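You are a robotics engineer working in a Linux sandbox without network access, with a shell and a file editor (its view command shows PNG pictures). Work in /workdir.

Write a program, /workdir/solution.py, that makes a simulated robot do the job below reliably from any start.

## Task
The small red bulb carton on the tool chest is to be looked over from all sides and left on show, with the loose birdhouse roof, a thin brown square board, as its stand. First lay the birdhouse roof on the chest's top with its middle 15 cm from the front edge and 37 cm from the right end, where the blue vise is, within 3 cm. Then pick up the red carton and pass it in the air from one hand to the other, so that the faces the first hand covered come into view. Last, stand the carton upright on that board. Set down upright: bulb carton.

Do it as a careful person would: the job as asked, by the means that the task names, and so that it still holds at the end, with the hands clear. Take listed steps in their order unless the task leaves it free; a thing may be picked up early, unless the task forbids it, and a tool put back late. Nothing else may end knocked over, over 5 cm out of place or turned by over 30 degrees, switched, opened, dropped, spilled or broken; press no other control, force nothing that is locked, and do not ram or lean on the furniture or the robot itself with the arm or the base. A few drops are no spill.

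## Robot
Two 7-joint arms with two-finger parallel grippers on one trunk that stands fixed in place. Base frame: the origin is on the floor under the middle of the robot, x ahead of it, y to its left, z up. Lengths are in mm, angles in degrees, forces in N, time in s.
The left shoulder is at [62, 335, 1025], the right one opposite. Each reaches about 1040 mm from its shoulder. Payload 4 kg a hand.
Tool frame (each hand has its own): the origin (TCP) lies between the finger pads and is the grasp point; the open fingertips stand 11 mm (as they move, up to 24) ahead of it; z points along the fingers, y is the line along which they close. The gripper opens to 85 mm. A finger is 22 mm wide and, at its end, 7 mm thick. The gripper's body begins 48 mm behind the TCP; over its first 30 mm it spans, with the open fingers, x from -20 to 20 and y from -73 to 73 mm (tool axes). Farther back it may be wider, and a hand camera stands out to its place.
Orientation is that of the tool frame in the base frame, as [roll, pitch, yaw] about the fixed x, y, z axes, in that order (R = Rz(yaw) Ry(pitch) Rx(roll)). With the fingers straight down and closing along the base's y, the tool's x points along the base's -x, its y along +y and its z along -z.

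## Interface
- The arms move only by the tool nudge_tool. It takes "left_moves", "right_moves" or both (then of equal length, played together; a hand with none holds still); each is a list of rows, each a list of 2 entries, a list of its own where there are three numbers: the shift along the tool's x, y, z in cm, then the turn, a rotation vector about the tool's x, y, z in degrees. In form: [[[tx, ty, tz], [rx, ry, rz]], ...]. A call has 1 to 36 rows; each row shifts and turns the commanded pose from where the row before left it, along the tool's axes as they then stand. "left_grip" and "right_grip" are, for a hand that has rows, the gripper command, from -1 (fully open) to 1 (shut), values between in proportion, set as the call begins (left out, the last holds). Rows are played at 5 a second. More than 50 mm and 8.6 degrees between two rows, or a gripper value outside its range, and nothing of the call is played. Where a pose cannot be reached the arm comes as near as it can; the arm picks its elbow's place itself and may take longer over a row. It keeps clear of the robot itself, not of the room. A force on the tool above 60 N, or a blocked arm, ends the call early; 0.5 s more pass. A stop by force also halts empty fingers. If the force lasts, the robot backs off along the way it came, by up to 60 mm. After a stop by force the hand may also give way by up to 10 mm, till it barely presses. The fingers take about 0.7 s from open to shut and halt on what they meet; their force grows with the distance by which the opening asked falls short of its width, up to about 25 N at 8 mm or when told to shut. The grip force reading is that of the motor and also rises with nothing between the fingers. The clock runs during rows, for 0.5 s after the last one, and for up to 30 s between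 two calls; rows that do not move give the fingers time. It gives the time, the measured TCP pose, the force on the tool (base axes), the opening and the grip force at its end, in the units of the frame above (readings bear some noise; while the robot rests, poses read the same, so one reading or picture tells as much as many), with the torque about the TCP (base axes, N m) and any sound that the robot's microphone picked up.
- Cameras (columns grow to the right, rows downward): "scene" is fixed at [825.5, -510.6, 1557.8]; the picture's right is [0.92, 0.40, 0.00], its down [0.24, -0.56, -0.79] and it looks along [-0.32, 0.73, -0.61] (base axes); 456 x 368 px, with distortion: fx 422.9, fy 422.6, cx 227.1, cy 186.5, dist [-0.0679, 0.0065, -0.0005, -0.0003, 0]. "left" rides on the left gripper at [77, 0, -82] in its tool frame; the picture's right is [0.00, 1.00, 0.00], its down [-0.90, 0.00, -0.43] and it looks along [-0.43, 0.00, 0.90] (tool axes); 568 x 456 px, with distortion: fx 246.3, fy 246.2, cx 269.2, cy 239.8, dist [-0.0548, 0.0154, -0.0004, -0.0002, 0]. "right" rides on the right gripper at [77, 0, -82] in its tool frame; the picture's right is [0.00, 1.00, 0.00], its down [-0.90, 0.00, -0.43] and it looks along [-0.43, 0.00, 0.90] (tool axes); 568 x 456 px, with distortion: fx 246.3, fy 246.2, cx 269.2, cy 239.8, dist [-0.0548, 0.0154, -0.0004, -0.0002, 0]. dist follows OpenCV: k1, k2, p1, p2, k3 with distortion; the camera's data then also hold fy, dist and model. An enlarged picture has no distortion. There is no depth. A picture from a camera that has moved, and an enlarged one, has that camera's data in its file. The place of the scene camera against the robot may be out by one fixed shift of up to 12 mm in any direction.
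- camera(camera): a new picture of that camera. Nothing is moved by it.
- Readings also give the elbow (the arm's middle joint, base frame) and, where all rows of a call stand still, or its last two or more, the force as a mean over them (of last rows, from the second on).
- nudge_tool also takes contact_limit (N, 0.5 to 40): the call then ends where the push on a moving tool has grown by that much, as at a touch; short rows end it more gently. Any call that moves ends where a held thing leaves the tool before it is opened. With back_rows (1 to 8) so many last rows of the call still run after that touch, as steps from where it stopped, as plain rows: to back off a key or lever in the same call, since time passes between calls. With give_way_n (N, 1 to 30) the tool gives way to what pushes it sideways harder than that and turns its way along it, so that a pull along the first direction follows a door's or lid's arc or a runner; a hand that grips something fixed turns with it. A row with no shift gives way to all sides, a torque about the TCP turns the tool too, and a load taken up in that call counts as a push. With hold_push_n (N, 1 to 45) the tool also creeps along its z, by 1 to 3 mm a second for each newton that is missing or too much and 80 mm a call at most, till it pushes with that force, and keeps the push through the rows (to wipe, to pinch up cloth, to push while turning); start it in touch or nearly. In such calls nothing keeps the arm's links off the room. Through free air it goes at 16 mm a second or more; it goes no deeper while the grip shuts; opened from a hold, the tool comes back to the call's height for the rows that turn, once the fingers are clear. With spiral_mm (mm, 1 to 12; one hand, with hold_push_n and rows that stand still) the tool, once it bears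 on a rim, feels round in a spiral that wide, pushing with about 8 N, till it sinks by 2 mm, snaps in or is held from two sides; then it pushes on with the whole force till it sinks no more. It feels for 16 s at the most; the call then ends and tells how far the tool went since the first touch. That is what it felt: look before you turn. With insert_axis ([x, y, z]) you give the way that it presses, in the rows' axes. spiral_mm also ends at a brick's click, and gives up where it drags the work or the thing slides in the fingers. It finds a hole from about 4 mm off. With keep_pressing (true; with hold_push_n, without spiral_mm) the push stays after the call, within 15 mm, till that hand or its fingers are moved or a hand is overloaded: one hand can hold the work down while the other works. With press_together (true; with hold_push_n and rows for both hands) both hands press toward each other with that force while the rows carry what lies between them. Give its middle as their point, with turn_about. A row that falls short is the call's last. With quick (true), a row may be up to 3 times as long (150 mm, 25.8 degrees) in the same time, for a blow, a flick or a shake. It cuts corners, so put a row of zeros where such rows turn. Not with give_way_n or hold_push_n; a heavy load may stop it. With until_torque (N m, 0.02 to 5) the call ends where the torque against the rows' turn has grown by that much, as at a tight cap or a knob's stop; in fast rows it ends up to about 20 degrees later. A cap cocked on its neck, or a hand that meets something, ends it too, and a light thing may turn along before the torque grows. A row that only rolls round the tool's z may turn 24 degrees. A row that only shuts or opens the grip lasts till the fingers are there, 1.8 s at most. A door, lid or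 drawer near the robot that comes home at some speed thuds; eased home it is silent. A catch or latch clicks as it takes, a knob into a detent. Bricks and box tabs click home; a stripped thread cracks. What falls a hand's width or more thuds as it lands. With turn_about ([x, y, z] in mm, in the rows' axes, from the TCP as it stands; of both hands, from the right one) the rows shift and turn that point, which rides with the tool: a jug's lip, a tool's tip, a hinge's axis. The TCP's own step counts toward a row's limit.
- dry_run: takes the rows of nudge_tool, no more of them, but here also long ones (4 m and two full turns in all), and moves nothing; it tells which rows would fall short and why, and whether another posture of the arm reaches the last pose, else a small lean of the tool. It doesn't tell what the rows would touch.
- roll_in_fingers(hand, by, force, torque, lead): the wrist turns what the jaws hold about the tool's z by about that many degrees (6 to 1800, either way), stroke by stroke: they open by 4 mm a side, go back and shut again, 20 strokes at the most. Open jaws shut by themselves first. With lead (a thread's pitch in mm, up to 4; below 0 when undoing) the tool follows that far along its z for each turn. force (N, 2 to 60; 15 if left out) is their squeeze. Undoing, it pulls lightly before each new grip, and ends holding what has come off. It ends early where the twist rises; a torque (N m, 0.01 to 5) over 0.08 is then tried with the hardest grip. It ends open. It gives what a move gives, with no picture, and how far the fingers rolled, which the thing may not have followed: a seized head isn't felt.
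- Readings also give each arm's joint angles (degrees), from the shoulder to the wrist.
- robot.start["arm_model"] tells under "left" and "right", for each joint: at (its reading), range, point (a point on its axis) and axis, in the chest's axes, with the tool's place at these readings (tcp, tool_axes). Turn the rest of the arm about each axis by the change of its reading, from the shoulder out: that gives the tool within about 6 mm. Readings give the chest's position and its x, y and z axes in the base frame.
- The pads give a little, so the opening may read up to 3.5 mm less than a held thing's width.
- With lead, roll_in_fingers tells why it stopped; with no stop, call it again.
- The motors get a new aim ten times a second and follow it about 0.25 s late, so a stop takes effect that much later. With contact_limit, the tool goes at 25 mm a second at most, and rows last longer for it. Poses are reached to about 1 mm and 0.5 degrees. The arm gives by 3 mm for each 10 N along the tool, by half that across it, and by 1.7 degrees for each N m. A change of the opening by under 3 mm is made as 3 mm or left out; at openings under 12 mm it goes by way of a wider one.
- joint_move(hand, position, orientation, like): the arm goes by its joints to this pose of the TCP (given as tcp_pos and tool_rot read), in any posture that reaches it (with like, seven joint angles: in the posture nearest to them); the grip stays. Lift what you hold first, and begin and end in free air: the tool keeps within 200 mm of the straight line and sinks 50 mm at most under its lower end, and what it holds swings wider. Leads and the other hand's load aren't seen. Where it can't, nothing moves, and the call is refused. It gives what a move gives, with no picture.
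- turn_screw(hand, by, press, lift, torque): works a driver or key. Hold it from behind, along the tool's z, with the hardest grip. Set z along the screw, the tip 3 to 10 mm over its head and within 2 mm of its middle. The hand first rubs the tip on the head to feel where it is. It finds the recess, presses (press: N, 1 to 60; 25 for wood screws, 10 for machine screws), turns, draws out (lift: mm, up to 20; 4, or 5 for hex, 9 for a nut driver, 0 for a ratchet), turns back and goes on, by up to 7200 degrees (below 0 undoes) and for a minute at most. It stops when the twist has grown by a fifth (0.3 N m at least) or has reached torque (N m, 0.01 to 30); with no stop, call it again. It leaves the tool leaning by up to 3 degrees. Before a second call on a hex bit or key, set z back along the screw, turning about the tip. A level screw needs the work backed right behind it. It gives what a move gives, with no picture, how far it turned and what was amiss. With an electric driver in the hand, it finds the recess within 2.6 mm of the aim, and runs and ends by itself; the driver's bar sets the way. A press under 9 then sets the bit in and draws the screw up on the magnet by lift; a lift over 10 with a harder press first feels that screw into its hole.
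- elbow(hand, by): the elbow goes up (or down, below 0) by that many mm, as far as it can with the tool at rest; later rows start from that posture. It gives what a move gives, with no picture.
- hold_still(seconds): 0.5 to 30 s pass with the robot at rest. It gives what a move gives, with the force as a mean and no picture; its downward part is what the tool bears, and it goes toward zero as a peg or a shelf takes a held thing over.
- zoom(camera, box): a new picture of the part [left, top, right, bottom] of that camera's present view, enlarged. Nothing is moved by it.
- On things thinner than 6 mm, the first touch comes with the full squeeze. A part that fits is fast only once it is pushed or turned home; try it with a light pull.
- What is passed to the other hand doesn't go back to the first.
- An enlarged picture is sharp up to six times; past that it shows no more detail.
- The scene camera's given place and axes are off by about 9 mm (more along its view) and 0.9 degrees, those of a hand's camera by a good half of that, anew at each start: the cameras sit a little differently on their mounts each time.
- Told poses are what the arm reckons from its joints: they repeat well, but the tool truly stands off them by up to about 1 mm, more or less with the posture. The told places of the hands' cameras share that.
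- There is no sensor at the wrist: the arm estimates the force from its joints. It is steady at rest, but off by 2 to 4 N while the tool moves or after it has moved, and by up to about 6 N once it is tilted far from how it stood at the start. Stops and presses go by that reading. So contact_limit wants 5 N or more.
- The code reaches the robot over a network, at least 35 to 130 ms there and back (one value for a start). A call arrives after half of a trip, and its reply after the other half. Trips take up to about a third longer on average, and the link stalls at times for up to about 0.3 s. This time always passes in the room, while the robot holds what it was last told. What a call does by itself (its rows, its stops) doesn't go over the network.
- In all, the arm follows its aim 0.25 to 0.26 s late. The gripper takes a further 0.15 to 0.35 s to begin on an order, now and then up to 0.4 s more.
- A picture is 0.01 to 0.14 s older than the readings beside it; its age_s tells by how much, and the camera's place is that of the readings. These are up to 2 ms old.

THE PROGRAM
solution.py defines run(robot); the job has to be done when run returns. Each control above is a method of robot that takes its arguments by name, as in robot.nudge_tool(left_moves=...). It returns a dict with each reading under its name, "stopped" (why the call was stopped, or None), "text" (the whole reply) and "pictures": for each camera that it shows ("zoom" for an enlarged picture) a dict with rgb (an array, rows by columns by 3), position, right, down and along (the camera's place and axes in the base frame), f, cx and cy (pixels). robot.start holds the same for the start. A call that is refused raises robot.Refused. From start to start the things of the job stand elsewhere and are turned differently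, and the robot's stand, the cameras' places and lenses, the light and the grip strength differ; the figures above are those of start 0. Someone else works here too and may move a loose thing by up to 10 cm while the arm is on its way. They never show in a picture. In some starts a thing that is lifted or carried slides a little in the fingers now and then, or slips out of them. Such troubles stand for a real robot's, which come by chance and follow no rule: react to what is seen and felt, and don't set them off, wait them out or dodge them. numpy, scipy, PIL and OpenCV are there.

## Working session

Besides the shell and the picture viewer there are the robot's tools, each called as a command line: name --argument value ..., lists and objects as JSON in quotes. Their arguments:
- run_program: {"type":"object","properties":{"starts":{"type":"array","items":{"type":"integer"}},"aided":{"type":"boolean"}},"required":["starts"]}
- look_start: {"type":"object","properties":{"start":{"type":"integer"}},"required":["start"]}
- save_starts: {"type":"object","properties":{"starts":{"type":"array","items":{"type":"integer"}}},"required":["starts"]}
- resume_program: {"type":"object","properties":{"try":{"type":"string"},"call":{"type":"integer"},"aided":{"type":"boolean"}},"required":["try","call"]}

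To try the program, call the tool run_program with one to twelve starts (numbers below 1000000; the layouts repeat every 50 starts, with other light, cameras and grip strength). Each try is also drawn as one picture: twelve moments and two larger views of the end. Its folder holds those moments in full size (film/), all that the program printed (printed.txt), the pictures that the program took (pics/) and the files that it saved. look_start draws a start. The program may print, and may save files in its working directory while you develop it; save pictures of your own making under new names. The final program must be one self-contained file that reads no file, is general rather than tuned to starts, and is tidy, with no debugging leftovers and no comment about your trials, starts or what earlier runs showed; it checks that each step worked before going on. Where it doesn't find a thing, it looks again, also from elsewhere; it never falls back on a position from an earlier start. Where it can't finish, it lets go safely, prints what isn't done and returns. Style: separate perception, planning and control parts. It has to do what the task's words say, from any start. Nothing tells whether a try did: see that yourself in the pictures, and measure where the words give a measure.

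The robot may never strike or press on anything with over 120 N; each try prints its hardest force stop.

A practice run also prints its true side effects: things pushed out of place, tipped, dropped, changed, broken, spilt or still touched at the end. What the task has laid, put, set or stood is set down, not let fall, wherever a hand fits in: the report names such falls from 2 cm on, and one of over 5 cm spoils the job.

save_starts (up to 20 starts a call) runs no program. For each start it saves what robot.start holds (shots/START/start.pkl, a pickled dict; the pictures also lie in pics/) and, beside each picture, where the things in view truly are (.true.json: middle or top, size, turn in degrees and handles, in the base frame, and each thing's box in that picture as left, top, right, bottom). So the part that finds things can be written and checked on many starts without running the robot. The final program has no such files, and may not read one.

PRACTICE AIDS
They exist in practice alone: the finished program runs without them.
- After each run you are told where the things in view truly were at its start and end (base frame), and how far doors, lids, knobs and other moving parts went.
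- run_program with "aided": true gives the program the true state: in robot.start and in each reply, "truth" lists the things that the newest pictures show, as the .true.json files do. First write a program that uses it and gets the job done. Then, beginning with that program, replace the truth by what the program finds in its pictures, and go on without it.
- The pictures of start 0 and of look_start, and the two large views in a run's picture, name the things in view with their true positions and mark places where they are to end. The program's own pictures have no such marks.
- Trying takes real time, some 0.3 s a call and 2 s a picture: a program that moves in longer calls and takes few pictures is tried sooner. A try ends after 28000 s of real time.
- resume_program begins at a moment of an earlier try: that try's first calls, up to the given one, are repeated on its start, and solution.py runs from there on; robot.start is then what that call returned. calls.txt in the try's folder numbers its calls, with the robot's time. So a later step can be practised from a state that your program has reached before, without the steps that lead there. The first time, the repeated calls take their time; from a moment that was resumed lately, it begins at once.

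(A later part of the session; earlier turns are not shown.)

```bash
cd /workdir && cat src/1_head.py src/2_perception.py
```

```text
"""Lay the birdhouse roof in its place, pass the bulb carton from hand to hand, stand it on the roof.

Lengths are in mm, angles in degrees and poses in the base frame, unless said otherwise.
The parts, in order: geometry, perception, planning, control and the job itself.
"""
import itertools
from contextlib import suppress
from dataclasses import dataclass

import cv2
import numpy as np
from scipy.spatial.transform import Rotation

# The things. The carton's axes run across its printed face, from its front to its back, and up.
BOARD_SIDE = 140.0
BOARD_THICKNESS = 11.0
CARTON_SIZE = np.array([70.0, 50.0, 110.0])
CARTON_HALF = CARTON_SIZE / 2
CHEST_DEPTH = 470.0

# The end of the vise's handle: from the top's front edge, from its right end, and above it.
VISE_HANDLE = (-40.0, 275.0, 130.0)

# The board's place. The wooden top juts out past the chest's right end, so the board is aimed
# 1 cm beyond the 37 cm asked for when measured from the wood; 3 cm are allowed.
GOAL_FROM_FRONT = 150.0
GOAL_FROM_RIGHT = 380.0

# The robot.
SHOULDER = {"left": np.array([62.0, 335.0, 1025.0]), "right": np.array([62.0, -335.0, 1025.0])}
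WRIST_BEHIND_TCP = 310.0
ROOM_AROUND_HAND = 85.0
FULL_OPENING = 85.0
FINGERTIP_AHEAD = 11.0
FINGER_HALF_WIDTH = 11.0
FINGER_THICKNESS = 7.0
CAMERA_PLACE = np.array([77.0, 0.0, -82.0])
CAMERA_PITCH = 25.45

UP = np.array([0.0, 0.0, 1.0])


class Unfinished(Exception):
    """The job cannot be carried on; the message says why."""


class Setback(Exception):
    """A step went wrong and can be tried again; the message says how."""


# ---------------------------------------------------------------------------------------------
# Geometry
# ---------------------------------------------------------------------------------------------

@dataclass
class Pose:
    """A position and a rotation matrix whose columns are the frame's axes."""
    p: np.ndarray
    R: np.ndarray

    def __matmul__(self, other):
        return Pose(self.p + self.R @ other.p, self.R @ other.R)

    def inverse(self):
        return Pose(-self.R.T @ self.p, self.R.T)

    def points(self, local):
        return local @ self.R.T + self.p

    def shifted(self, by):
        return Pose(self.p + by, self.R)

    def backed(self, by):
        """Drawn back along its own z."""
        return self.shifted(-by * self.R[:, 2])

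    def gap(self, other):
        """Distance and angle to another pose."""
        return np.linalg.norm(other.p - self.p), np.linalg.norm(rotation_vector(self.R.T @ other.R))


def rotation(vector):
    return Rotation.from_rotvec(vector, degrees=True).as_matrix()


def rotation_vector(matrix):
    return Rotation.from_matrix(matrix).as_rotvec(degrees=True)


def unit(vector):
    return vector / np.maximum(np.linalg.norm(vector, axis=-1, keepdims=True), 1e-9)


def heading(yaw):
    return np.array([np.cos(np.radians(yaw)), np.sin(np.radians(yaw)), 0.0])


def yaw_of(vector):
    return np.degrees(np.arctan2(vector[1], vector[0]))


def wrapped(angle, period=360.0):
    return (angle + period / 2) % period - period / 2


def tilt_of(pose):
    return np.degrees(np.arccos(np.clip(pose.R[2, 2], -1.0, 1.0)))


def half_height(carton):
    return np.abs(carton.R[2]) @ CARTON_HALF


def clearance(carton, height):
    """How far the carton's lowest corner is above a level."""
    return carton.p[2] - half_height(carton) - height


def tool_axes(yaw, lean):
    """Fingers leaning from straight down toward the heading yaw, with the camera on top."""
    return rotation([0, 0, yaw]) @ rotation([0, -lean, 0]) @ np.diag([1.0, -1.0, -1.0])


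@dataclass
class ChestTop:
    """The chest's top: its front right corner and the heading from its front to its back."""
    corner: np.ndarray
    yaw: float

    @property
    def height(self):
        return self.corner[2]

    def point(self, from_front, from_right, above=0.0):
        return self.corner + rotation([0, 0, self.yaw]) @ [from_front, from_right, above]

    def local(self, points):
        """Distances from the front edge and from the right end, and the height above the top."""
        return (points - self.corner) @ rotation([0, 0, self.yaw])

    def covers(self, points, margin=0.0):
        local = self.local(points)
        return ((local[..., 0] > margin) & (local[..., 0] < CHEST_DEPTH - margin)
                & (local[..., 1] > margin))


# ---------------------------------------------------------------------------------------------
# Perception
# ---------------------------------------------------------------------------------------------

NOMINAL_MOUNT = Pose(CAMERA_PLACE, rotation([0, -CAMERA_PITCH, 0]) @ rotation([0, 0, 90]))
WOOD_COLOUR = np.array([210.0, 141.0, 86.0])


def ramp(values, low, high):
    return np.clip((values - low) / (high - low), 0.0, 1.0)


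def best_of(fits):
    return max(fits, key=lambda fit: fit[0])


def wood_mask(rgb):
    red, green, blue = np.moveaxis(cv2.GaussianBlur(rgb, (0, 0), 0.8), -1, 0)
    return ((red > 70) & (blue < 0.68 * red) & (green > 0.47 * red) & (green < 0.87 * red)
            & (red - 2 * green + blue < 0.24 * red))


class View:
    """A picture, balanced on the wood's colour, with its camera and maps of what it shows."""

    def __init__(self, picture, camera):
        self.camera = camera
        self.focal = np.array([picture["f"], picture.get("fy", picture["f"])])
        self.centre = np.array([picture["cx"], picture["cy"]])
        self.dist = np.asarray(picture.get("dist", np.zeros(5)), float)
        rgb = np.asarray(picture["rgb"], np.float32)
        wood = wood_mask(rgb)
        if wood.mean() > 0.03:
            gain = WOOD_COLOUR / np.median(rgb[wood], axis=0)
            level = gain[0]
            rgb = rgb * (level * np.clip(gain / level, 0.85, 1.18) ** 0.5).astype(np.float32)
        self.rgb = rgb
        self.wood = wood_mask(rgb).astype(np.float32)
        red, green, blue = np.moveaxis(cv2.GaussianBlur(rgb, (0, 0), 0.6) + 1, -1, 0)
        self.lit = ramp(red, 75, 115)
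        self.red = (ramp((red - 2 * green + blue) / red, 0.12, 0.48) * ramp(red, 50, 80)
                    * ramp(1 - blue / red, 0.0, 0.15))
        # Paper in shadow takes on much of the wood's colour.
        self.paper = ramp(blue / red, 0.47, np.clip(0.0037 * red, 0.58, 0.82)) * self.lit
        self.carton = np.minimum(self.red + self.paper, 1.0)
        self.dark = (1 - self.lit) * (1 - self.red)

    def project(self, points):
        """Pixels of points; those behind the camera land far outside the picture."""
        local = (points - self.camera.p) @ self.camera.R
        depth = np.maximum(local[..., 2], 1e-3)
        x, y = np.clip(local[..., 0] / depth, -3, 3), np.clip(local[..., 1] / depth, -3, 3)
        k1, k2, p1, p2, k3 = self.dist
        r2 = x * x + y * y
        radial = 1 + r2 * (k1 + r2 * (k2 + r2 * k3))
        u = x * radial + 2 * p1 * x * y + p2 * (r2 + 2 * x * x)
        v = y * radial + p1 * (r2 + 2 * y * y) + 2 * p2 * x * y
        return np.stack([u, v], -1) * self.focal + self.centre

    def on_level(self, pixels, height):
        """Where the pixels' rays meet a level plane."""
        plain = ((np.asarray(pixels, float) - self.centre) / self.focal).reshape(-1, 1, 2)
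        plain = cv2.undistortPoints(plain, np.eye(3), self.dist)[:, 0]
        rays = np.column_stack([plain, np.ones(len(plain))]) @ self.camera.R.T
        return self.camera.p + rays * ((height - self.camera.p[2]) / np.minimum(rays[:, 2:], -1e-3))

    def inside(self, pixels):
        rows, columns = self.wood.shape
        return np.all((pixels > 1) & (pixels < [columns - 2, rows - 2]), axis=-1)

    @staticmethod
    def sample(image, pixels):
        """The image's values at a two-dimensional array of pixels, zero outside it."""
        return cv2.remap(image, pixels.astype(np.float32), None, cv2.INTER_LINEAR)

    def level_grid(self, xs, ys, height):
        """Pixels of a level grid, with x down its rows and y along its columns."""
        x, y = np.meshgrid(xs, ys, indexing="ij")
        return self.project(np.stack([x, y, np.full_like(x, height)], -1))


# Fitting a model's edges to a picture

@dataclass
class Edges:
    """Points on a model's edges, a way across each edge, and the map that falls along that way."""
    points: np.ndarray
    along: np.ndarray
    across: np.ndarray
    maps: np.ndarray

    @staticmethod
    def of(segments, spacing):
        """From segments given as (start, end, across, index of the map)."""
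        rows = []
        for start, end, across, map_index in segments:
            start, end = np.asarray(start, float), np.asarray(end, float)
            count = max(2, round(np.linalg.norm(end - start) / spacing))
            rows += [(start + (end - start) * (i + 0.5) / count, unit(end - start), across, map_index)
                     for i in range(count)]
        return Edges(*(np.array(column) for column in zip(*rows)))


def find_edges(view, maps, edges, pose, reach, avoid):
    """For each edge point: its pixel, its normal, how far off the fall lies, and if there is one."""
    pixels = view.project(pose.points(edges.points))
    normals = unit(view.project(pose.points(edges.points + edges.along)) - pixels) @ [[0, 1], [-1, 0]]
    across = view.project(pose.points(edges.points + edges.across)) - pixels
    normals *= np.sign(np.sum(normals * across, axis=1, keepdims=True))
    steps = np.arange(-reach - 2, reach + 2.1, 0.5)
    lines = pixels[:, None] + steps[:, None] * normals[:, None]
    rows = np.arange(len(pixels))
    profiles = np.array([view.sample(image, lines) for image in maps])[edges.maps, rows]
    falls, steps = profiles[:, :-6] - profiles[:, 6:], steps[3:-3]
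    best = np.argmax(falls * (1 - 0.3 * np.abs(steps) / reach), axis=1)
    peak = falls[rows, best]
    weights = np.maximum(falls - peak[:, None] / 2, 0) * (np.abs(steps - steps[best, None]) <= 2)
    offsets = weights @ steps / np.maximum(weights.sum(axis=1), 1e-9)
    found = (peak > 0.25) & view.inside(pixels + offsets[:, None] * normals)
    if avoid is not None:
        around = pixels[:, None] + (offsets[:, None] + [-2.0, 2.5])[..., None] * normals[:, None]
        found &= view.sample(avoid, around).max(axis=1) < 0.5
    return pixels, normals, offsets, found


def fit_edges(view, maps, edges_at, guess, spread, reaches, avoid=None):
    """Move a model from a guess until its edges lie on the picture's.

    spread tells how far it may shift along and turn about each of its own axes.
    Returns the pose and the share of the edge points that then lie on an edge.
    """
    def posed(change):
        return guess @ Pose(change[:3], rotation(change[3:]))

    change = np.zeros(6)
    stiffness = np.diag(1 / np.asarray(spread, float) ** 2)
    for reach in reaches:
        edges = edges_at(posed(change))
        pixels, normals, offsets, found = find_edges(view, maps, edges, posed(change), reach, avoid)
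        moved = [view.project(posed(change + 0.1 * step).points(edges.points)) for step in np.eye(6)]
        slopes = np.column_stack([np.sum((m - pixels) * normals, axis=1) / 0.1 for m in moved])
        step = np.zeros(6)
        for scale in (reach, reach / 2, reach / 4, reach / 4):
            misses = offsets - slopes @ step
            weighted = slopes.T * (0.3 * found / (1 + (misses / max(scale, 0.7)) ** 2) ** 2)
            pull = weighted @ offsets - stiffness @ change
            step = np.linalg.solve(weighted @ slopes + stiffness, pull)
        change += step
    return posed(change), np.mean(found & (np.abs(offsets - slopes @ step) < 1.5))


# The hand camera's mount

def finger_outline():
    """The outline of the open fingers' pads as the hand's camera sees it, in the tool frame."""
    inner, outer = FULL_OPENING / 2 + 0.6, FULL_OPENING / 2 + FINGER_THICKNESS
    side, tip = FINGER_HALF_WIDTH, FINGERTIP_AHEAD
    segments = []
    for sign in (1, -1):
        segments += [([-side, sign * inner, tip - 6], [-side, sign * inner, tip - 33], [1, 0, 0], 0),
                     ([5 - side, sign * inner, tip], [side - 5, sign * inner, tip], [0, 0, -1], 0),
                     ([side, sign * (inner + 2), tip], [side, sign * (outer - 1), tip], [0, 0, -1], 0),
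                     ([side, sign * outer, tip - 1], [side, sign * outer, tip - 7], [0, -sign, 0], 0)]
    return Edges.of(segments, spacing=1.0)


def find_mount(pictures):
    """The camera's pose in the tool frame, from its pictures of the open fingers, or None.

    Each part of the dark fingers needs wood behind it in one of the pictures.
    """
    views = [View(picture, NOMINAL_MOUNT) for picture in pictures]
    warmth = np.max([2 * view.rgb[..., 0] - view.rgb[..., 2] for view in views], axis=0)
    view, backdrop, outline = views[0], cv2.GaussianBlur(warmth, (0, 0), 0.6) / 250, finger_outline()
    shifts = np.array(list(itertools.product(np.arange(-28.0, 29.0, 2.0), repeat=3)))
    outside, inside = (view.sample(backdrop, view.project(shifts[:, None] + probes[::3]))
                       for probes in (outline.points - 2 * outline.across,
                                      outline.points + 2 * outline.across))
    contrast = np.minimum(outside - inside, 0.5).mean(axis=1)
    fits = [fit_edges(view, [backdrop], lambda _: outline, Pose(shifts[index], np.eye(3)),
                      [8, 8, 8, 0.05, 0.05, 0.3], (8, 5, 3, 2, 2))
            for index in np.argsort(-contrast)[:5]]
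    fingers, share = max(fits, key=lambda fit: fit[1])
    DEBUG['share'] = share
    return fingers.inverse() @ NOMINAL_MOUNT if share > 0.72 else None


# The chest's top

def find_top_height(first, second):
    """The height at which the wood's grain coincides in two views, or None."""
    lens = (first.camera.p + second.camera.p) / 2
    xs, ys = lens[0] + np.arange(-50.0, 500.0, 4.0), lens[1] + np.arange(-200.0, 500.0, 6.0)
    grains = []
    for view in (first, second):
        green = np.log(view.rgb[..., 1] + 5)
        grain = cv2.GaussianBlur(green, (0, 0), 1.0) - cv2.GaussianBlur(green, (0, 0), 4.0)
        grains.append(np.clip(grain, -0.1, 0.1) * cv2.erode(view.wood, np.ones((9, 9))))

    def likeness(height):
        a, b = (view.sample(grain, view.level_grid(xs, ys, height))
                for view, grain in zip((first, second), grains))
        both = (a != 0) & (b != 0)
        return np.corrcoef(a[both], b[both])[0, 1] if both.sum() > 1500 else 0.0

    rough = max(lens[2] - np.arange(250.0, 600.0, 4.0), key=likeness)
    height = max(rough + np.arange(-4.0, 4.0, 0.5), key=likeness)
    return height if likeness(height) > 0.5 else None


def outermost_line(along, across, slopes):
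    """The lowest well-supported line across = offset + slope * along: (offset, slope) or None."""
    best = None
    for slope in slopes:
        offsets = across - slope * along
        near = np.abs(offsets[:, None] - offsets) < 2.5
        below = np.sum(offsets < offsets[:, None] - 6, axis=1)
        merit = near.sum(axis=1) - 2 * below
        if len(merit) and (best is None or merit.max() > best[0]):
< truncated lines 366-375 >
...iew.camera.p[:2]
    xs, ys = np.arange(-250.0, 450.0, 2.0), np.arange(-350.0, 450.0, 2.0)
    pixels = view.level_grid(x0 + xs, y0 + ys, height)
    wood = (view.sample(view.wood, pixels) > 0.5).astype(np.uint8)
    wood = cv2.morphologyEx(wood, cv2.MORPH_OPEN, np.ones((5, 5)))
    _, labels, stats, _ = cv2.connectedComponentsWithStats(wood)
    wood = (wood > 0) & (stats[labels, cv2.CC_STAT_AREA] > 600)
    seen = view.inside(pixels)

    def border(mask, visible, across, along):
        first, lanes = np.argmax(mask, axis=0), np.arange(mask.shape[1])
        true = (first > 3) & visible[first - 3, lanes]
        return along[true], across[first[true]] - 1.0

    front = outermost_line(*border(wood, seen, xs, ys), np.arange(-0.3, 0.3, 0.005))
    if front is None:
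        return None
    right = outermost_line(*border(wood.T, seen.T, ys, xs), [-front[1]])
    if right is None or abs(right[1] + front[1]) > 0.08:
        return None
    x, y = np.linalg.solve([[1, -front[1]], [-right[1], 1]], [front[0], right[0]])
    return ChestTop(np.array([x0 + x, y0 + y, height]), -np.degrees(np.arctan(front[1])))


# The board: the waves of its grain in cells of 10 mm, from dark (0) to light (9).

BOARD_GRAIN = """
    86477643256436 64374334664257 31473367642675 32563774226733 55635742257436
    87427525674247 74267438841365 52664267413752 34621574246533 46512762476267
    76225622772576 52167312752753 20275103611642 44565104402633"""
SHADE_PER_STEP = 0.015
SHADE_OF_TOP = 13


def board_shade(view):
    """A map in which the top's grain all but cancels and the board stands out darker."""
    red, blue = np.log(view.rgb[..., 0] + 3), np.log(view.rgb[..., 2] + 3)
    return cv2.GaussianBlur(red - 0.45 * blue, (0, 0), 0.6)


def relief(shade, valid, cell):
    """The shade less its surroundings' mean, so that shadows and glare drop out."""
    def blurred(image):
        return cv2.GaussianBlur(image, (0, 0), 12.0 / cell)
    mean = blurred(shade * valid) / np.maximum(blurred(valid), 1e-3)
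    return np.clip(shade - mean, -0.045, 0.045) * valid


def board_pattern(yaw, cell, rim):
    """The relief of the board at this yaw and of a rim of the top around it, and their extent."""
    grain = np.array([[int(digit) for digit in row] for row in BOARD_GRAIN.split()], np.float32)
    steps = np.arange(-120.0, 120.1, cell)
    local = np.stack(np.meshgrid(steps, steps, indexing="ij"), -1) @ rotation([0, 0, yaw])[:2, :2]
    cells = ((local[..., ::-1] / BOARD_SIDE + 0.5) * len(grain) - 0.5).astype(np.float32)
    shade = cv2.remap(grain, cells, None, cv2.INTER_CUBIC, borderMode=cv2.BORDER_REPLICATE)
    beyond = np.abs(local).max(axis=-1) - BOARD_SIDE / 2
    shade = (shade + (SHADE_OF_TOP - shade) * ramp(beyond, -2, 4)).astype(np.float32) * SHADE_PER_STEP
    extent = (beyond < rim).astype(np.float32)
    return relief(shade, np.ones_like(shade), cell) * extent, extent


def find_board(view, top, near=None):
    """The pose of the middle of the board's upper face, or None.

    near is a pose at which it is expected; there it is also found if much of it is hidden.
    """
    shade, usable = board_shade(view), cv2.erode(view.wood, np.ones((3, 3)))

    def best_match(centre, span, cell, yaws, rim):
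        steps = np.arange(-span - 120.0, span + 120.1, cell)
        pixels = view.level_grid(centre[0] + steps, centre[1] + steps, centre[2])
        valid = (view.sample(usable, pixels) > 0.99).astype(np.float32)
        seen = relief(view.sample(shade, pixels), valid, cell)
        matches = []
        for yaw in yaws:
            pattern, extent = board_pattern(yaw, cell, rim)
            squares = pattern ** 2
            power = np.maximum(cv2.matchTemplate(valid, squares, cv2.TM_CCORR), squares.sum() / 2)
            energy = np.maximum(cv2.matchTemplate(seen ** 2, extent, cv2.TM_CCORR), 0.5 * power)
            likeness = cv2.matchTemplate(seen, pattern, cv2.TM_CCORR) / np.sqrt(energy * power)
            _, score, _, (column, row) = cv2.minMaxLoc(likeness)
            matches.append((score, centre + [row * cell - span, column * cell - span, 0], yaw))
        return best_of(matches)

    middle = top.point(CHEST_DEPTH / 2, top.local(view.camera.p)[1], BOARD_THICKNESS)
    guesses = [best_match(middle, 480, 4.0, np.arange(0, 360, 6), rim=15)[1:]]
    if near is not None:
        guesses.append((np.r_[near.p[:2], middle[2]], yaw_of(near.R[:, 0])))
    score, middle, yaw = best_of([best_match(middle, 18, 1.5, yaw + np.arange(-6, 6.1, 1.5), rim=-3)
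                                  for middle, yaw in guesses])
    DEBUG['board'] = score
    as_expected = near is not None and np.linalg.norm(middle - near.p) < 15
    return Pose(middle, rotation([0, 0, yaw])) if score > (0.5 if as_expected else 0.58) else None


# The carton: its sides and bottom are plain red. Its top, front and back are white with print,
# the front and back with red bars near the top.

BARS_BAND = (37.0, 51.0)
BARS_REDNESS, TOP_REDNESS = 0.45, 0.15
PLAIN_BANDS = ((-55.0, -22.0), (3.0, 33.0))
FACES = [(axis, sign) for axis in range(3) for sign in (1, -1)]
IS_RED = [axis == 0 or (axis, sign) == (2, -1) for axis, sign in FACES]
CARTON_MAP, RED_MAP, BARS_MAP = range(3)
WEAK_MERIT, FAIR_MERIT, SURE_MERIT = 0.68, 0.88, 1.15

# Upright, on its face and on its side, each with the turn after which it looks the same again.
STANCES = [(np.eye(3), 180), (rotation([90, 0, 0]), 360), (rotation([0, 90, 0]), 360)]


def faces_seen(view, positions, rotations):
    """For each pose and face: the cosine of the angle at which the camera sees it."""
    lens = np.einsum("nij,ni->nj", rotations, view.camera.p - positions)
    normals = np.array([sign * np.eye(3)[axis] for axis, sign in FACES])
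    return np.sum(unit(lens[:, None] - normals * CARTON_HALF) * normals, axis=-1)


def face_borders():
    """Each border of each face: the face, the one beyond, the border's ends and the way out."""
    for (face, (axis, sign)), (beyond, (other, way)) in itertools.permutations(enumerate(FACES), 2):
        if axis != other:
            out, run = way * np.eye(3)[other], np.eye(3)[3 - axis - other] * (CARTON_HALF - 2)
            middle = (sign * np.eye(3)[axis] + out) * CARTON_HALF
            yield face, beyond, middle - run, middle + run, out


def carton_edges(view, pose):
    """The carton's edges that show in this view: outline, borders of the red faces, red bars."""
    facing = faces_seen(view, pose.p[None], pose.R[None])[0]
    segments = []
    for face, beyond, start, end, out in face_borders():
        if facing[face] > 0.05 and IS_RED[face]:
            if facing[beyond] <= 0.05 or not IS_RED[beyond]:
                segments.append((start, end, out, RED_MAP))
        elif facing[face] > 0.05 >= facing[beyond]:
            segments.append((start, end, out, CARTON_MAP))
    for face, (axis, sign) in enumerate(FACES):
        if axis == 1 and facing[face] > 0.35:
            (low, high), x, y = BARS_BAND, CARTON_HALF[0], sign * CARTON_HALF[1]
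            segments.append(([2 - x, y, low], [x - 2, y, low], -UP, BARS_MAP))
            segments += [([way * x, y, low + 1], [way * x, y, high - 1], [way, 0, 0], BARS_MAP)
                         for side, way in enumerate((1, -1)) if facing[side] <= 0.05]
    return Edges.of(segments, spacing=3.0)


def carton_probes():
    """Points on the faces with their share of red (NaN: unknown), and points just outside them."""
    on_faces, outside = [], []
    for face, (axis, sign) in enumerate(FACES):
        ticks = [[sign * half] if i == axis else np.arange(5.0, 2 * half, 10.0) - half
                 for i, half in enumerate(CARTON_HALF)]
        for point in itertools.product(*ticks):
            redness = 1.0 if IS_RED[face] else TOP_REDNESS if axis == 2 else np.nan
            if axis == 1 and BARS_BAND[0] < point[2] < BARS_BAND[1]:
                redness = BARS_REDNESS
            elif axis == 1 and any(low < point[2] < high for low, high in PLAIN_BANDS):
                redness = 0.0
            on_faces.append((point, face, redness))
    for face, beyond, start, end, out in face_borders():
        outside += [(point + 6 * out, face, beyond) for point in np.linspace(start, end, 6)[1:-1]]
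    return [np.array(column) for column in (*zip(*on_faces), *zip(*outside))]


CARTON_PROBES = carton_probes()


def carton_scores(view, top, poses):
    """How well each pose explains the picture, up to 1. What the dark fingers hide counts little."""
    points, faces, redness, ring, ring_faces, ring_beyond = CARTON_PROBES
    positions, rotations = np.array([pose.p for pose in poses]), np.array([pose.R for pose in poses])
    facing = np.maximum(faces_seen(view, positions, rotations), 0)
    blur = 2.5 * view.focal[0] / np.linalg.norm(positions.mean(axis=0) - view.camera.p)
    maps = cv2.GaussianBlur(np.dstack([view.carton, view.red, view.dark]), (0, 0), blur)

    points = points @ rotations.transpose(0, 2, 1) + positions[:, None]
    pixels = view.project(points)
    carton, red, dark = np.moveaxis(view.sample(maps, pixels), -1, 0)
    shown = (1 - dark) * view.inside(pixels)
    match = carton - np.nan_to_num(np.abs(red - redness * shown))
    weights = (facing[:, faces] * np.where(redness == BARS_REDNESS, 3.0, 1.0)
               / np.linalg.norm(points - view.camera.p, axis=-1) ** 3)
    within = np.sum(weights * match, axis=1) / np.sum(weights * (0.8 * shown + 0.2), axis=1)

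    ring = ring @ rotations.transpose(0, 2, 1) + positions[:, None]
    rays = ring - view.camera.p
    behind = view.camera.p + rays * (top.height - view.camera.p[2]) / np.minimum(rays[..., 2:], -1e-3)
    carton, red, _ = np.moveaxis(view.sample(maps, view.project(ring)), -1, 0)
    spill = np.where(top.covers(behind, 5), carton, red)
    weights = np.sqrt(facing[:, ring_faces]) * (facing[:, ring_beyond] == 0)
    return within - 0.7 * np.sum(weights * spill, axis=1) / weights.sum(axis=1)


def best_carton(view, top, poses, spread_at, likeliest=()):
    """Refine the likeliest poses and the most promising of the others: (merit, pose)."""
    scores = carton_scores(view, top, poses)
    guesses = list(likeliest)
    for index in np.argsort(-scores)[:80]:
        if len(guesses) < 5 and not any(max(poses[index].gap(other)) < 14 for other in guesses):
            guesses.append(poses[index])
    scale = view.focal[0] / np.linalg.norm(guesses[0].p - view.camera.p)
    bars = cv2.morphologyEx(view.red, cv2.MORPH_CLOSE, np.ones((2 * round(2.2 * scale) + 1,) * 2))
    widest = max(4.0, 6 * scale)
    reaches = (widest, widest, 0.7 * widest, 4, 3, 2, 2)
    fits = []
    for guess in guesses:
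        pose, share = fit_edges(view, (view.carton, view.red, bars), lambda at: carton_edges(view, at),
                                guess, spread_at(guess), reaches, view.dark)
        DEBUG.setdefault('fits', []).append((float(round(carton_scores(view, top, [pose])[0], 2)), float(round(share, 2))))
        fits.append((carton_scores(view, top, [pose])[0] + 0.6 * share if share > 0.25 else 0.0, pose))
    return best_of(fits)


def red_spots(view, top):
    """Pixels in the middle of the largest red patches above the chest's top."""
    patches = cv2.dilate((view.red > 0.35).astype(np.uint8), np.ones((9, 9)))
    _, _, stats, middles = cv2.connectedComponentsWithStats(patches)
    order = 1 + np.argsort(-stats[1:, cv2.CC_STAT_AREA])
    return [middles[i] for i in order if stats[i, cv2.CC_STAT_AREA] > 200
            and top.covers(view.on_level(middles[i], top.height + 60)[0], -40)][:3]


def resting_spread(pose, tilt=0.3):
    """A resting carton may shift and turn on its level, but hardly rise or tilt."""
    upward = np.abs(pose.R[2])
    return np.r_[15 - 7 * upward, tilt + 15 * upward]


def leaning_carton(view, top, level):
    """The best fit, less a handicap, for a carton near a level pose but up on the board's edge."""
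    poses = [Pose(level.p + [x, y, 0], rotation([0, 0, turn]) @ rotation(9 * heading(yaw)) @ level.R)
             for x in (-10, 0, 10) for y in (-10, 0, 10)
             for turn in (-12, 0, 12) for yaw in range(0, 360, 45)]
    poses = [pose.shifted(-clearance(pose, top.height) * UP) for pose in poses]
    merit, pose = best_carton(view, top, poses, lambda pose: resting_spread(pose, tilt=5.0))
    return merit - 0.1, pose


def carton_near(view, top, near):
    steps = np.arange(-24.0, 25.0, 12.0)
    poses = [Pose(near.p + [x, y, 0], rotation([0, 0, yaw]) @ near.R)
             for x in steps for y in steps for yaw in (-15, 0, 15)]
    return best_carton(view, top, poses, resting_spread, [near])


def carton_at_spot(view, top, spot, stance, turns):
    steps = np.arange(-48.0, 49.0, 12.0)
    half = np.abs(stance[2]) @ CARTON_HALF
    middle = view.on_level(spot, top.height + 1.4 * half)[0] - 0.4 * half * UP
    rotations = [rotation([0, 0, yaw]) @ stance for yaw in range(0, turns, 15)]
    poses = [Pose(middle + [x, y, 0], R) for x in steps for y in steps for R in rotations]
    return best_carton(view, top, poses, resting_spread)


def cartons_anywhere(view, top):
    """The best fit at any red patch, for each way in which the carton can rest on a level."""
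    spots = red_spots(view, top)
    return [best_of([carton_at_spot(view, top, spot, *stance) for spot in spots])
            for stance in STANCES if spots]


def find_resting_carton(view, top, near=None):
    """The pose of the carton standing or lying on the top or on the board, or None.

    near is a pose at which it is expected; there a weaker likeness will do.
    """
    fits = [] if near is None else [carton_near(view, top, near)]
    if all(merit < SURE_MERIT for merit, _ in fits):
        fits += cartons_anywhere(view, top)
    DEBUG['level'] = max([0] + [merit for merit, _ in fits])
    if all(merit < SURE_MERIT for merit, _ in fits):
        fits += [leaning_carton(view, top, pose) for merit, pose in fits if merit > 0.6]
    DEBUG['merit'] = max([0] + [merit for merit, _ in fits])
    for merit, pose in sorted(fits, key=lambda fit: -fit[0]):
        as_expected = near is not None and near.gap(pose)[0] < 20
        if merit > (WEAK_MERIT if as_expected else FAIR_MERIT) and top.covers(pose.p):
            return pose.shifted(max(-clearance(pose, top.height), 0) * UP)
    return None


def find_held_carton(view, top, expected, closing):
    """The pose of the carton that may have slid or turned between jaws, or None.

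    closing is the carton's axis along which the jaws close.
    """
    pinched, sideways = np.eye(3)[closing], np.eye(3)[1 - closing]
    poses = [expected @ Pose(side * sideways + lift * UP, rotation(turn * pinched))
             for side in range(-18, 19, 6) for lift in range(-48, 13, 6) for turn in range(-24, 25, 8)]
    spread = np.r_[10 - 7 * pinched, 1.5 + 10 * pinched]
    merit, pose = best_carton(view, top, poses, lambda _: spread, [expected])
    DEBUG['merit'] = merit
    return pose if merit > FAIR_MERIT else None
```

```bash
cd /workdir && cat src/3_planning.py src/4_control.py
```

```text
# ---------------------------------------------------------------------------------------------
# Planning
# ---------------------------------------------------------------------------------------------

WRIST_REACH = 705.0
CARRY_HEIGHT = 45.0
BITE = 22.0

# Where the two hands hold the carton, above its middle, and how the lower one leans.
HIGH_GRIP, LOW_GRIP, LOW_LEAN = 37.0, -8.0, 78.0

# Leans beyond which the hand's body meets the top: holding the carton, and with the fingertips down.
MOST_LEAN_AT_CARTON, MOST_LEAN_AT_TOP = 82, 65

# Joint angles with the wrist bent down, for work from above, and bent up, for level fingers.
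HIGH_POSTURE = [0, 0, 0, 90, 0, 50, 0]
LOW_POSTURE = [25, 10, 0, 125, 0, -40, 0]


@dataclass
class Grasp:
    """A tool pose at the carton, and the carton's axis along which the jaws close."""
    tool: Pose
    closing: int

    @property
    def width(self):
        return CARTON_SIZE[self.closing]


def bearing(side, point):
    return yaw_of(point - SHOULDER[side])


def leaning(side, point, yaw, least):
    """The tool at a point, leaning just enough to bring the wrist within the arm's reach."""
    for lean in range(least, MOST_LEAN_AT_TOP + 1, 5):
        pose = Pose(point, tool_axes(yaw, lean))
        if np.linalg.norm(pose.backed(WRIST_BEHIND_TCP).p - SHOULDER[side]) < WRIST_REACH:
            break
    return pose


def clears_vise(top, tool):
    """Whether the hand, from its fingers up to its wrist, keeps off the vise's handle."""
    handle = tool.inverse().points(top.point(*VISE_HANDLE))
    nearest = np.clip(handle, [0, 0, -WRIST_BEHIND_TCP], 0)
    return np.linalg.norm(handle - nearest) > ROOM_AROUND_HAND


def lean_past_vise(top, point, yaw, lean):
    """The lean asked for, or less where the hand would come near the vise's handle."""
    while lean > 10 and not clears_vise(top, Pose(point, tool_axes(yaw, lean))):
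        lean -= 5
    return lean


def raised(side, pose, top):
    """The pose drawn up and in toward the shoulder, till it is above everything on the top."""
    rise = max(top.height + 260 - pose.p[2], 0)
    return pose.shifted(rise * (UP - 0.6 * heading(bearing(side, pose.p))))


def first_lookouts(side):
    """Poses well above the chest, with the fingers in front of its top in the camera's view."""
    y = {"left": 380.0, "right": -80.0}[side]
    places = [np.array([650.0 + ahead, y + aside, 1230.0])
              for ahead, aside in ((0, 0), (0, 130), (80, -100), (-60, 60), (120, 100))]
    return [leaning(side, place, 0.6 * bearing(side, place), 55) for place in places]


def corner_lookouts():
    """Poses from which the right camera looks straight down near the top's front right corner."""
    return [Pose(np.array([x, y, 1220.0]), tool_axes(0, 25))
            for x, y in ((560, -380), (640, -450), (500, -480), (600, -280), (560, -580))]


def sweep_lookouts(side, top):
    """Poses from which a hand's camera covers its share of the top, the likeliest part first."""
    lanes = {"left": (830, 600, 1050), "right": (450, 650, 300)}[side]
    places = [top.point(from_front, lane, 300) for from_front in (-20, 110) for lane in lanes]
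    return [leaning(side, place, 0.5 * bearing(side, place), 40) for place in places]


def fingertips_on(point, axes):
    """The tool pose at which the lower edges of the fingertips rest on either side of a point."""
    return Pose(point + axes @ [FINGER_HALF_WIDTH, 0, -FINGERTIP_AHEAD], axes)


def board_goal(top):
    return top.point(GOAL_FROM_FRONT, GOAL_FROM_RIGHT, BOARD_THICKNESS)


def board_miss(top, board):
    return np.linalg.norm(board.p - board_goal(top))


def board_press(top, board):
    yaw = 0.7 * bearing("right", board.p)
    lean = lean_past_vise(top, board.p + 15 * UP, yaw, 35)
    return fingertips_on(board.p, leaning("right", board.p + 35 * UP, yaw, lean).R)


def board_way(top, board):
    """The way to the board's goal, or as much of it as one stroke covers clear of the vise."""
    press, way = board_press(top, board), (board_goal(top) - board.p) * [1, 1, 0]
    shares = [share for share in (1.0, 0.8, 0.6, 0.4) if clears_vise(top, press.shifted(share * way))]
    return max(shares, default=0.2) * way


def board_lookout(top, board):
    pose = board_press(top, board).backed(130)
    return pose.shifted(max(board.p[2] + 110 - pose.p[2], 0) * UP)


def waiting_pose(top):
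    """Where the right hand waits for the carton, with the board in its view."""
    return Pose(board_goal(top) + [-110, -40, 190], tool_axes(20, 75))


def carton_lookout(side, carton):
    yaw = bearing(side, carton.p)
    return leaning(side, carton.p - 150 * heading(yaw) + 160 * UP, yaw, 45)


def above_grasp(grasp):
    """A pose on the way in to a grasp that is clear of the carton however it stands."""
    return grasp.tool.backed(90).shifted(60 * UP)


def last_lookouts(grasp):
    """A pose just short of a grasp, and then poses higher up: in line with it and to its sides."""
    return [grasp.tool.backed(60)] + [above_grasp(grasp).shifted(aside * grasp.tool.R[:, 1])
                                      for aside in (0, 70, -70)]


def is_upright(carton):
    return tilt_of(carton) < 30


def stands_on(carton, board):
    return is_upright(carton) and np.linalg.norm((carton.p - board.p)[:2]) < 25


def side_grasp(carton, yaw, lean, height):
    """The grasp that comes at the carton's side nearest to yaw, this far above its middle."""
    own_yaw = wrapped(yaw - yaw_of(carton.R[:, 0]))
    quarters = round(own_yaw / 90)
    closing = 1 - quarters % 2
    inset = CARTON_HALF[1 - closing] - BITE
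    local = Pose(height * UP - inset * heading(90 * quarters), tool_axes(90 * quarters, lean))
    return Grasp(carton @ local, closing)


def pick_grasp(side, carton):
    """The standing carton is taken near its top, which leaves room for a second hand below."""
    carton = Pose(carton.p, rotation([0, 0, yaw_of(carton.R[:, 0])]))
    for lean in range(45, 81, 5):
        grasp = side_grasp(carton, bearing(side, carton.p), lean, HIGH_GRIP)
        wrist = grasp.tool.backed(WRIST_BEHIND_TCP).p + CARRY_HEIGHT * UP
        if np.linalg.norm(wrist - SHOULDER[side]) < WRIST_REACH:
            break
    return grasp


def squared(carton_in_hand, closing):
    """Closing jaws centre the carton and turn its pinched faces square to them."""
    normal = carton_in_hand.R[:, closing]
    turn = np.degrees(np.cross(normal, [0, np.sign(normal[1]), 0]))
    return Pose(carton_in_hand.p * [1, 0, 1], rotation(turn) @ carton_in_hand.R)


def carrying_pose(carton_in_hand, place, yaw):
    """The tool pose, heading about along yaw, that has the held carton upright at a place."""
    upright = Pose(place, np.eye(3)) @ carton_in_hand.inverse()
    turn = 90 * round(yaw_of(upright.R[:, 1]) / 90 + 1)
    return Pose(place, rotation([0, 0, yaw - turn])) @ carton_in_hand.inverse()


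def meeting_place(top):
    """Where the carton's middle is as it changes hands: over the free top, left of the board."""
    return top.point(GOAL_FROM_FRONT + 30, GOAL_FROM_RIGHT + 220, CARRY_HEIGHT + CARTON_HALF[2])


def giving_pose(top, carton_in_hand):
    return carrying_pose(carton_in_hand, meeting_place(top), -45)


def taking_grasp(carton):
    """The right hand takes the two faces that the left leaves free, and lower down."""
    return side_grasp(carton, 45, LOW_LEAN, LOW_GRIP)


def standing_pose(carton_in_hand, base):
    """The right tool's pose that has the carton's bottom at base; the wrist stays off the top."""
    middle = base + CARTON_HALF[2] * UP
    pose = carrying_pose(carton_in_hand, middle, 0)
    rise = np.degrees(np.arccos(-pose.R[2, 2])) - MOST_LEAN_AT_CARTON
    if rise > 0:
        axes = rotation([0, rise, 0]) @ pose.R
        pose = Pose(middle - axes @ carton_in_hand.p, axes)
    return pose


# Standing a fallen carton up again

def askew(side, carton):
    """By how much the lying carton's bottom end points past the arm's own direction."""
    return wrapped(yaw_of(-carton.R[:, 2]) - bearing(side, carton.p))


def free_spots(top):
    """Two places on the free top that both hands reach well, the one nearer to the board first."""
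    return [top.point(120, GOAL_FROM_RIGHT + 190), top.point(130, GOAL_FROM_RIGHT + 290)]


def level_way(start, end, longest):
    way = (end - start) * [1, 1, 0]
    return unit(way) * min(np.linalg.norm(way), longest)


def twist_stroke(side, carton, top):
    """Fingertips pressed on the lying carton turn its bottom end away from the robot.

    It turns readily only while it slides, so it is drawn along as well.
    Returns the fingers' opening and the tool's first and last pose.
    """
    start = carton.p + half_height(carton) * UP
    farther_spot = max(free_spots(top), key=lambda spot: np.linalg.norm(spot - start))
    end = start + level_way(start, farther_spot, 120)
    turn = -np.clip(askew(side, carton.shifted(end - start)), -60, 60)
    yaw = bearing(side, (start + end) / 2) - turn / 2
    farthest = max(start, end, key=lambda point: np.linalg.norm(point - SHOULDER[side]))
    axes = leaning(side, farthest, yaw, lean_past_vise(top, start + 15 * UP, yaw, 45)).R
    spread = np.min((CARTON_HALF - 5) / (np.abs(axes[:, 1] @ carton.R) + 1e-6))
    opening = min(2 * spread - FINGER_THICKNESS, FULL_OPENING)
    return opening, fingertips_on(start, axes), fingertips_on(end, rotation(turn * UP) @ axes)


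def lying_grasp(side, carton, top):
    """The grasp near the lying carton's top end, with the fingers leaning toward its bottom."""
    point = carton.p + (CARTON_HALF[2] - BITE) * carton.R[:, 2] + (half_height(carton) - 17) * UP
    yaw = yaw_of(-carton.R[:, 2])
    tool = leaning(side, point, yaw, lean_past_vise(top, point, yaw, 45))
    return Grasp(tool, int(np.argmin(np.abs(carton.R[2, :2]))))


def righting_way(tool, carton_in_hand, top, roll):
    """Tool poses that stand the held, lying carton on end by rolling the hand over.

    Half a turn about the leaning fingers does it; a smaller roll is made up for by heading.
    """
    carton = tool @ carton_in_hand
    rolled = rotation(roll * tool.R[:, 2])
    axis = rolled @ carton.R[:, 2]
    righting = unit(np.cross(axis, UP)) * np.degrees(np.arccos(np.clip(axis[2], -1, 1)))
    way = level_way(tool.p, free_spots(top)[0], 200)
    poses = []
    for share in np.linspace(0, 1, 7)[1:]:
        axes = rotation(share * righting) @ rotation(share * roll * tool.R[:, 2]) @ tool.R
        pose = Pose(tool.p + share * way, axes)
        poses.append(pose.shifted((CARRY_HEIGHT - clearance(pose @ carton_in_hand, top.height)) * UP))
    return poses
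# ---------------------------------------------------------------------------------------------
# Control
# ---------------------------------------------------------------------------------------------

SQUEEZES = (4.5, 7.5)
ENOUGH_GRIP = 11.0
TOUCH_FORCE = 6.0
SLIDING_PUSH = 8.0
MOST_ROWS = 36
STILL_ROW = [[0, 0, 0], [0, 0, 0]]


def rows_between(start, end, step, turn):
    """Rows for a straight way, each of at most step mm and turn degrees."""
    spin = rotation_vector(start.R.T @ end.R)
    distance, angle = start.gap(end)
    count = int(max(distance / step, angle / turn)) + 1
    shift = (end.p - start.p) / count
    return [[(shift @ start.R @ rotation(spin * i / count) / 10).tolist(), (spin / count).tolist()]
            for i in range(count)]


class Hand:
    """One arm with its gripper and its camera. Both hands share the newest readings."""

    def __init__(self, robot, side, readings):
        self.robot, self.side, self.readings = robot, side, readings
        self.mount = NOMINAL_MOUNT
        self.closing = None
        self.carton_in_hand = None

    @property
    def pose(self):
        axes = Rotation.from_euler("xyz", self.readings[self.side + "_tool_rot"], degrees=True)
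        return Pose(np.array(self.readings[self.side + "_tcp_pos"], float), axes.as_matrix())

    @property
    def opening(self):
        return self.readings[self.side + "_opening"]

    @property
    def holding(self):
        return self.closing is not None and -4.0 < self.opening - CARTON_SIZE[self.closing] < 6.0

    @property
    def carton(self):
        return self.pose @ self.carton_in_hand

    @property
    def last_joint(self):
        return self.readings[self.side + "_joint angles"][-1]

    def _play(self, rows, **options):
        """Play rows; returns whether they were cut short."""
        for first in range(0, len(rows), MOST_ROWS):
            moves = {self.side + "_moves": rows[first:first + MOST_ROWS]}
            self.readings.update(self.robot.nudge_tool(**moves, **options))
            if self.readings["stopped"]:
                return True
        return False

    def check_hold(self):
        if self.closing is not None and not self.holding:
            raise Setback(f"the carton is not in the {self.side} hand")

    def swing(self, target, posture):
        """Go to a pose in free air by the joints, into the posture nearest to the one given."""
        angles = Rotation.from_matrix(target.R).as_euler("xyz", degrees=True)
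        self.readings.update(self.robot.joint_move(hand=self.side, position=target.p.tolist(),
                                                   orientation=angles.tolist(), like=posture))
        if self.readings["stopped"]:
            raise Unfinished(f"the {self.side} arm was stopped: {self.readings['stopped']}")

    def move(self, target, step=45.0, turn=8.0):
        """Go straight through free air, as near to the target as the arm can."""
        if max(self.pose.gap(target)) < 1:
            return
        stopped = self._play(rows_between(self.pose, target, step, turn))
        self.check_hold()
        if stopped:
            raise Setback(f"the {self.side} arm was stopped: {self.readings['stopped']}")

    def carry(self, target):
        self.move(target, step=25.0, turn=6.0)
        self.check_at(target)

    def reach_in(self, target):
        """Line up behind a grasp and go the last stretch slowly, ready to stop at a touch."""
        self.move(target.backed(55))
        self._play(rows_between(self.pose, target, 10.0, 3.0), contact_limit=2 * TOUCH_FORCE)
        self.check_at(target)

    def check_at(self, target):
        distance, angle = self.pose.gap(target)
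        if distance > 6 or angle > 3:
            raise Setback(f"the {self.side} hand fell short of its place")

    def feel_down(self, height):
        """Lower the tool till it meets something, which is expected at this TCP height.

        A stop higher up may be the force reading's drift; it counts once it repeats.
        """
        target = self.pose.shifted((height - 30 - self.pose.p[2]) * UP)
        last_stop = np.inf
        for _ in range(4):
            stopped = self._play(rows_between(self.pose, target, 3.0, 3.0), contact_limit=TOUCH_FORCE)
            self.check_hold()
            reached = self.pose.p[2]
            if not stopped or reached < height + 3 or last_stop - reached < 2:
                return stopped
            last_stop = reached
        return False

    def slide(self, start, end):
        """Press the fingertips on a thing and draw it along; returns where they met it, or None."""
        self.move(start.shifted(25 * UP))
        touch = self.pose if self.feel_down(start.p[2]) else None
        if touch is not None:
            self._play(rows_between(touch, end.shifted((touch.p[2] - end.p[2]) * UP), 12.0, 4.0),
                       hold_push_n=SLIDING_PUSH, insert_axis=(-UP @ touch.R).tolist())
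        self.move(self.pose.shifted(40 * UP))
        return touch

    def set_opening(self, opening):
        self._play([STILL_ROW] * 4, **{self.side + "_grip": float(1 - 2 * opening / FULL_OPENING)})

    def close_on(self, carton, closing):
        """Close in on the carton's faces, then squeeze just enough to carry it."""
        width = CARTON_SIZE[closing]
        self.set_opening(width + 4)
        if self.opening > width + 6.5:
            raise Setback(f"the {self.side} fingers met something before the carton's faces")
        for squeeze in SQUEEZES:
            self.set_opening(width - squeeze)
            if self.readings[self.side + "_grasp_force"] > ENOUGH_GRIP:
                break
        self.closing, self.carton_in_hand = closing, squared(self.pose.inverse() @ carton, closing)
        self.check_hold()

    def release(self, opening=FULL_OPENING):
        self.closing = self.carton_in_hand = None
        for _ in range(3):
            if self.opening < opening - 2:
                self.set_opening(opening)

    def picture(self):
        self.readings.update(self.robot.hold_still(seconds=0.5))
        return self.robot.camera(camera=self.side)["pictures"][self.side]

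    def view_of(self, picture):
        axes = np.column_stack([picture["right"], picture["down"], picture["along"]])
        told = Pose(np.array(picture["position"], float), axes)
        return View(picture, told @ NOMINAL_MOUNT.inverse() @ self.mount)

    def look(self):
        return self.view_of(self.picture())
```

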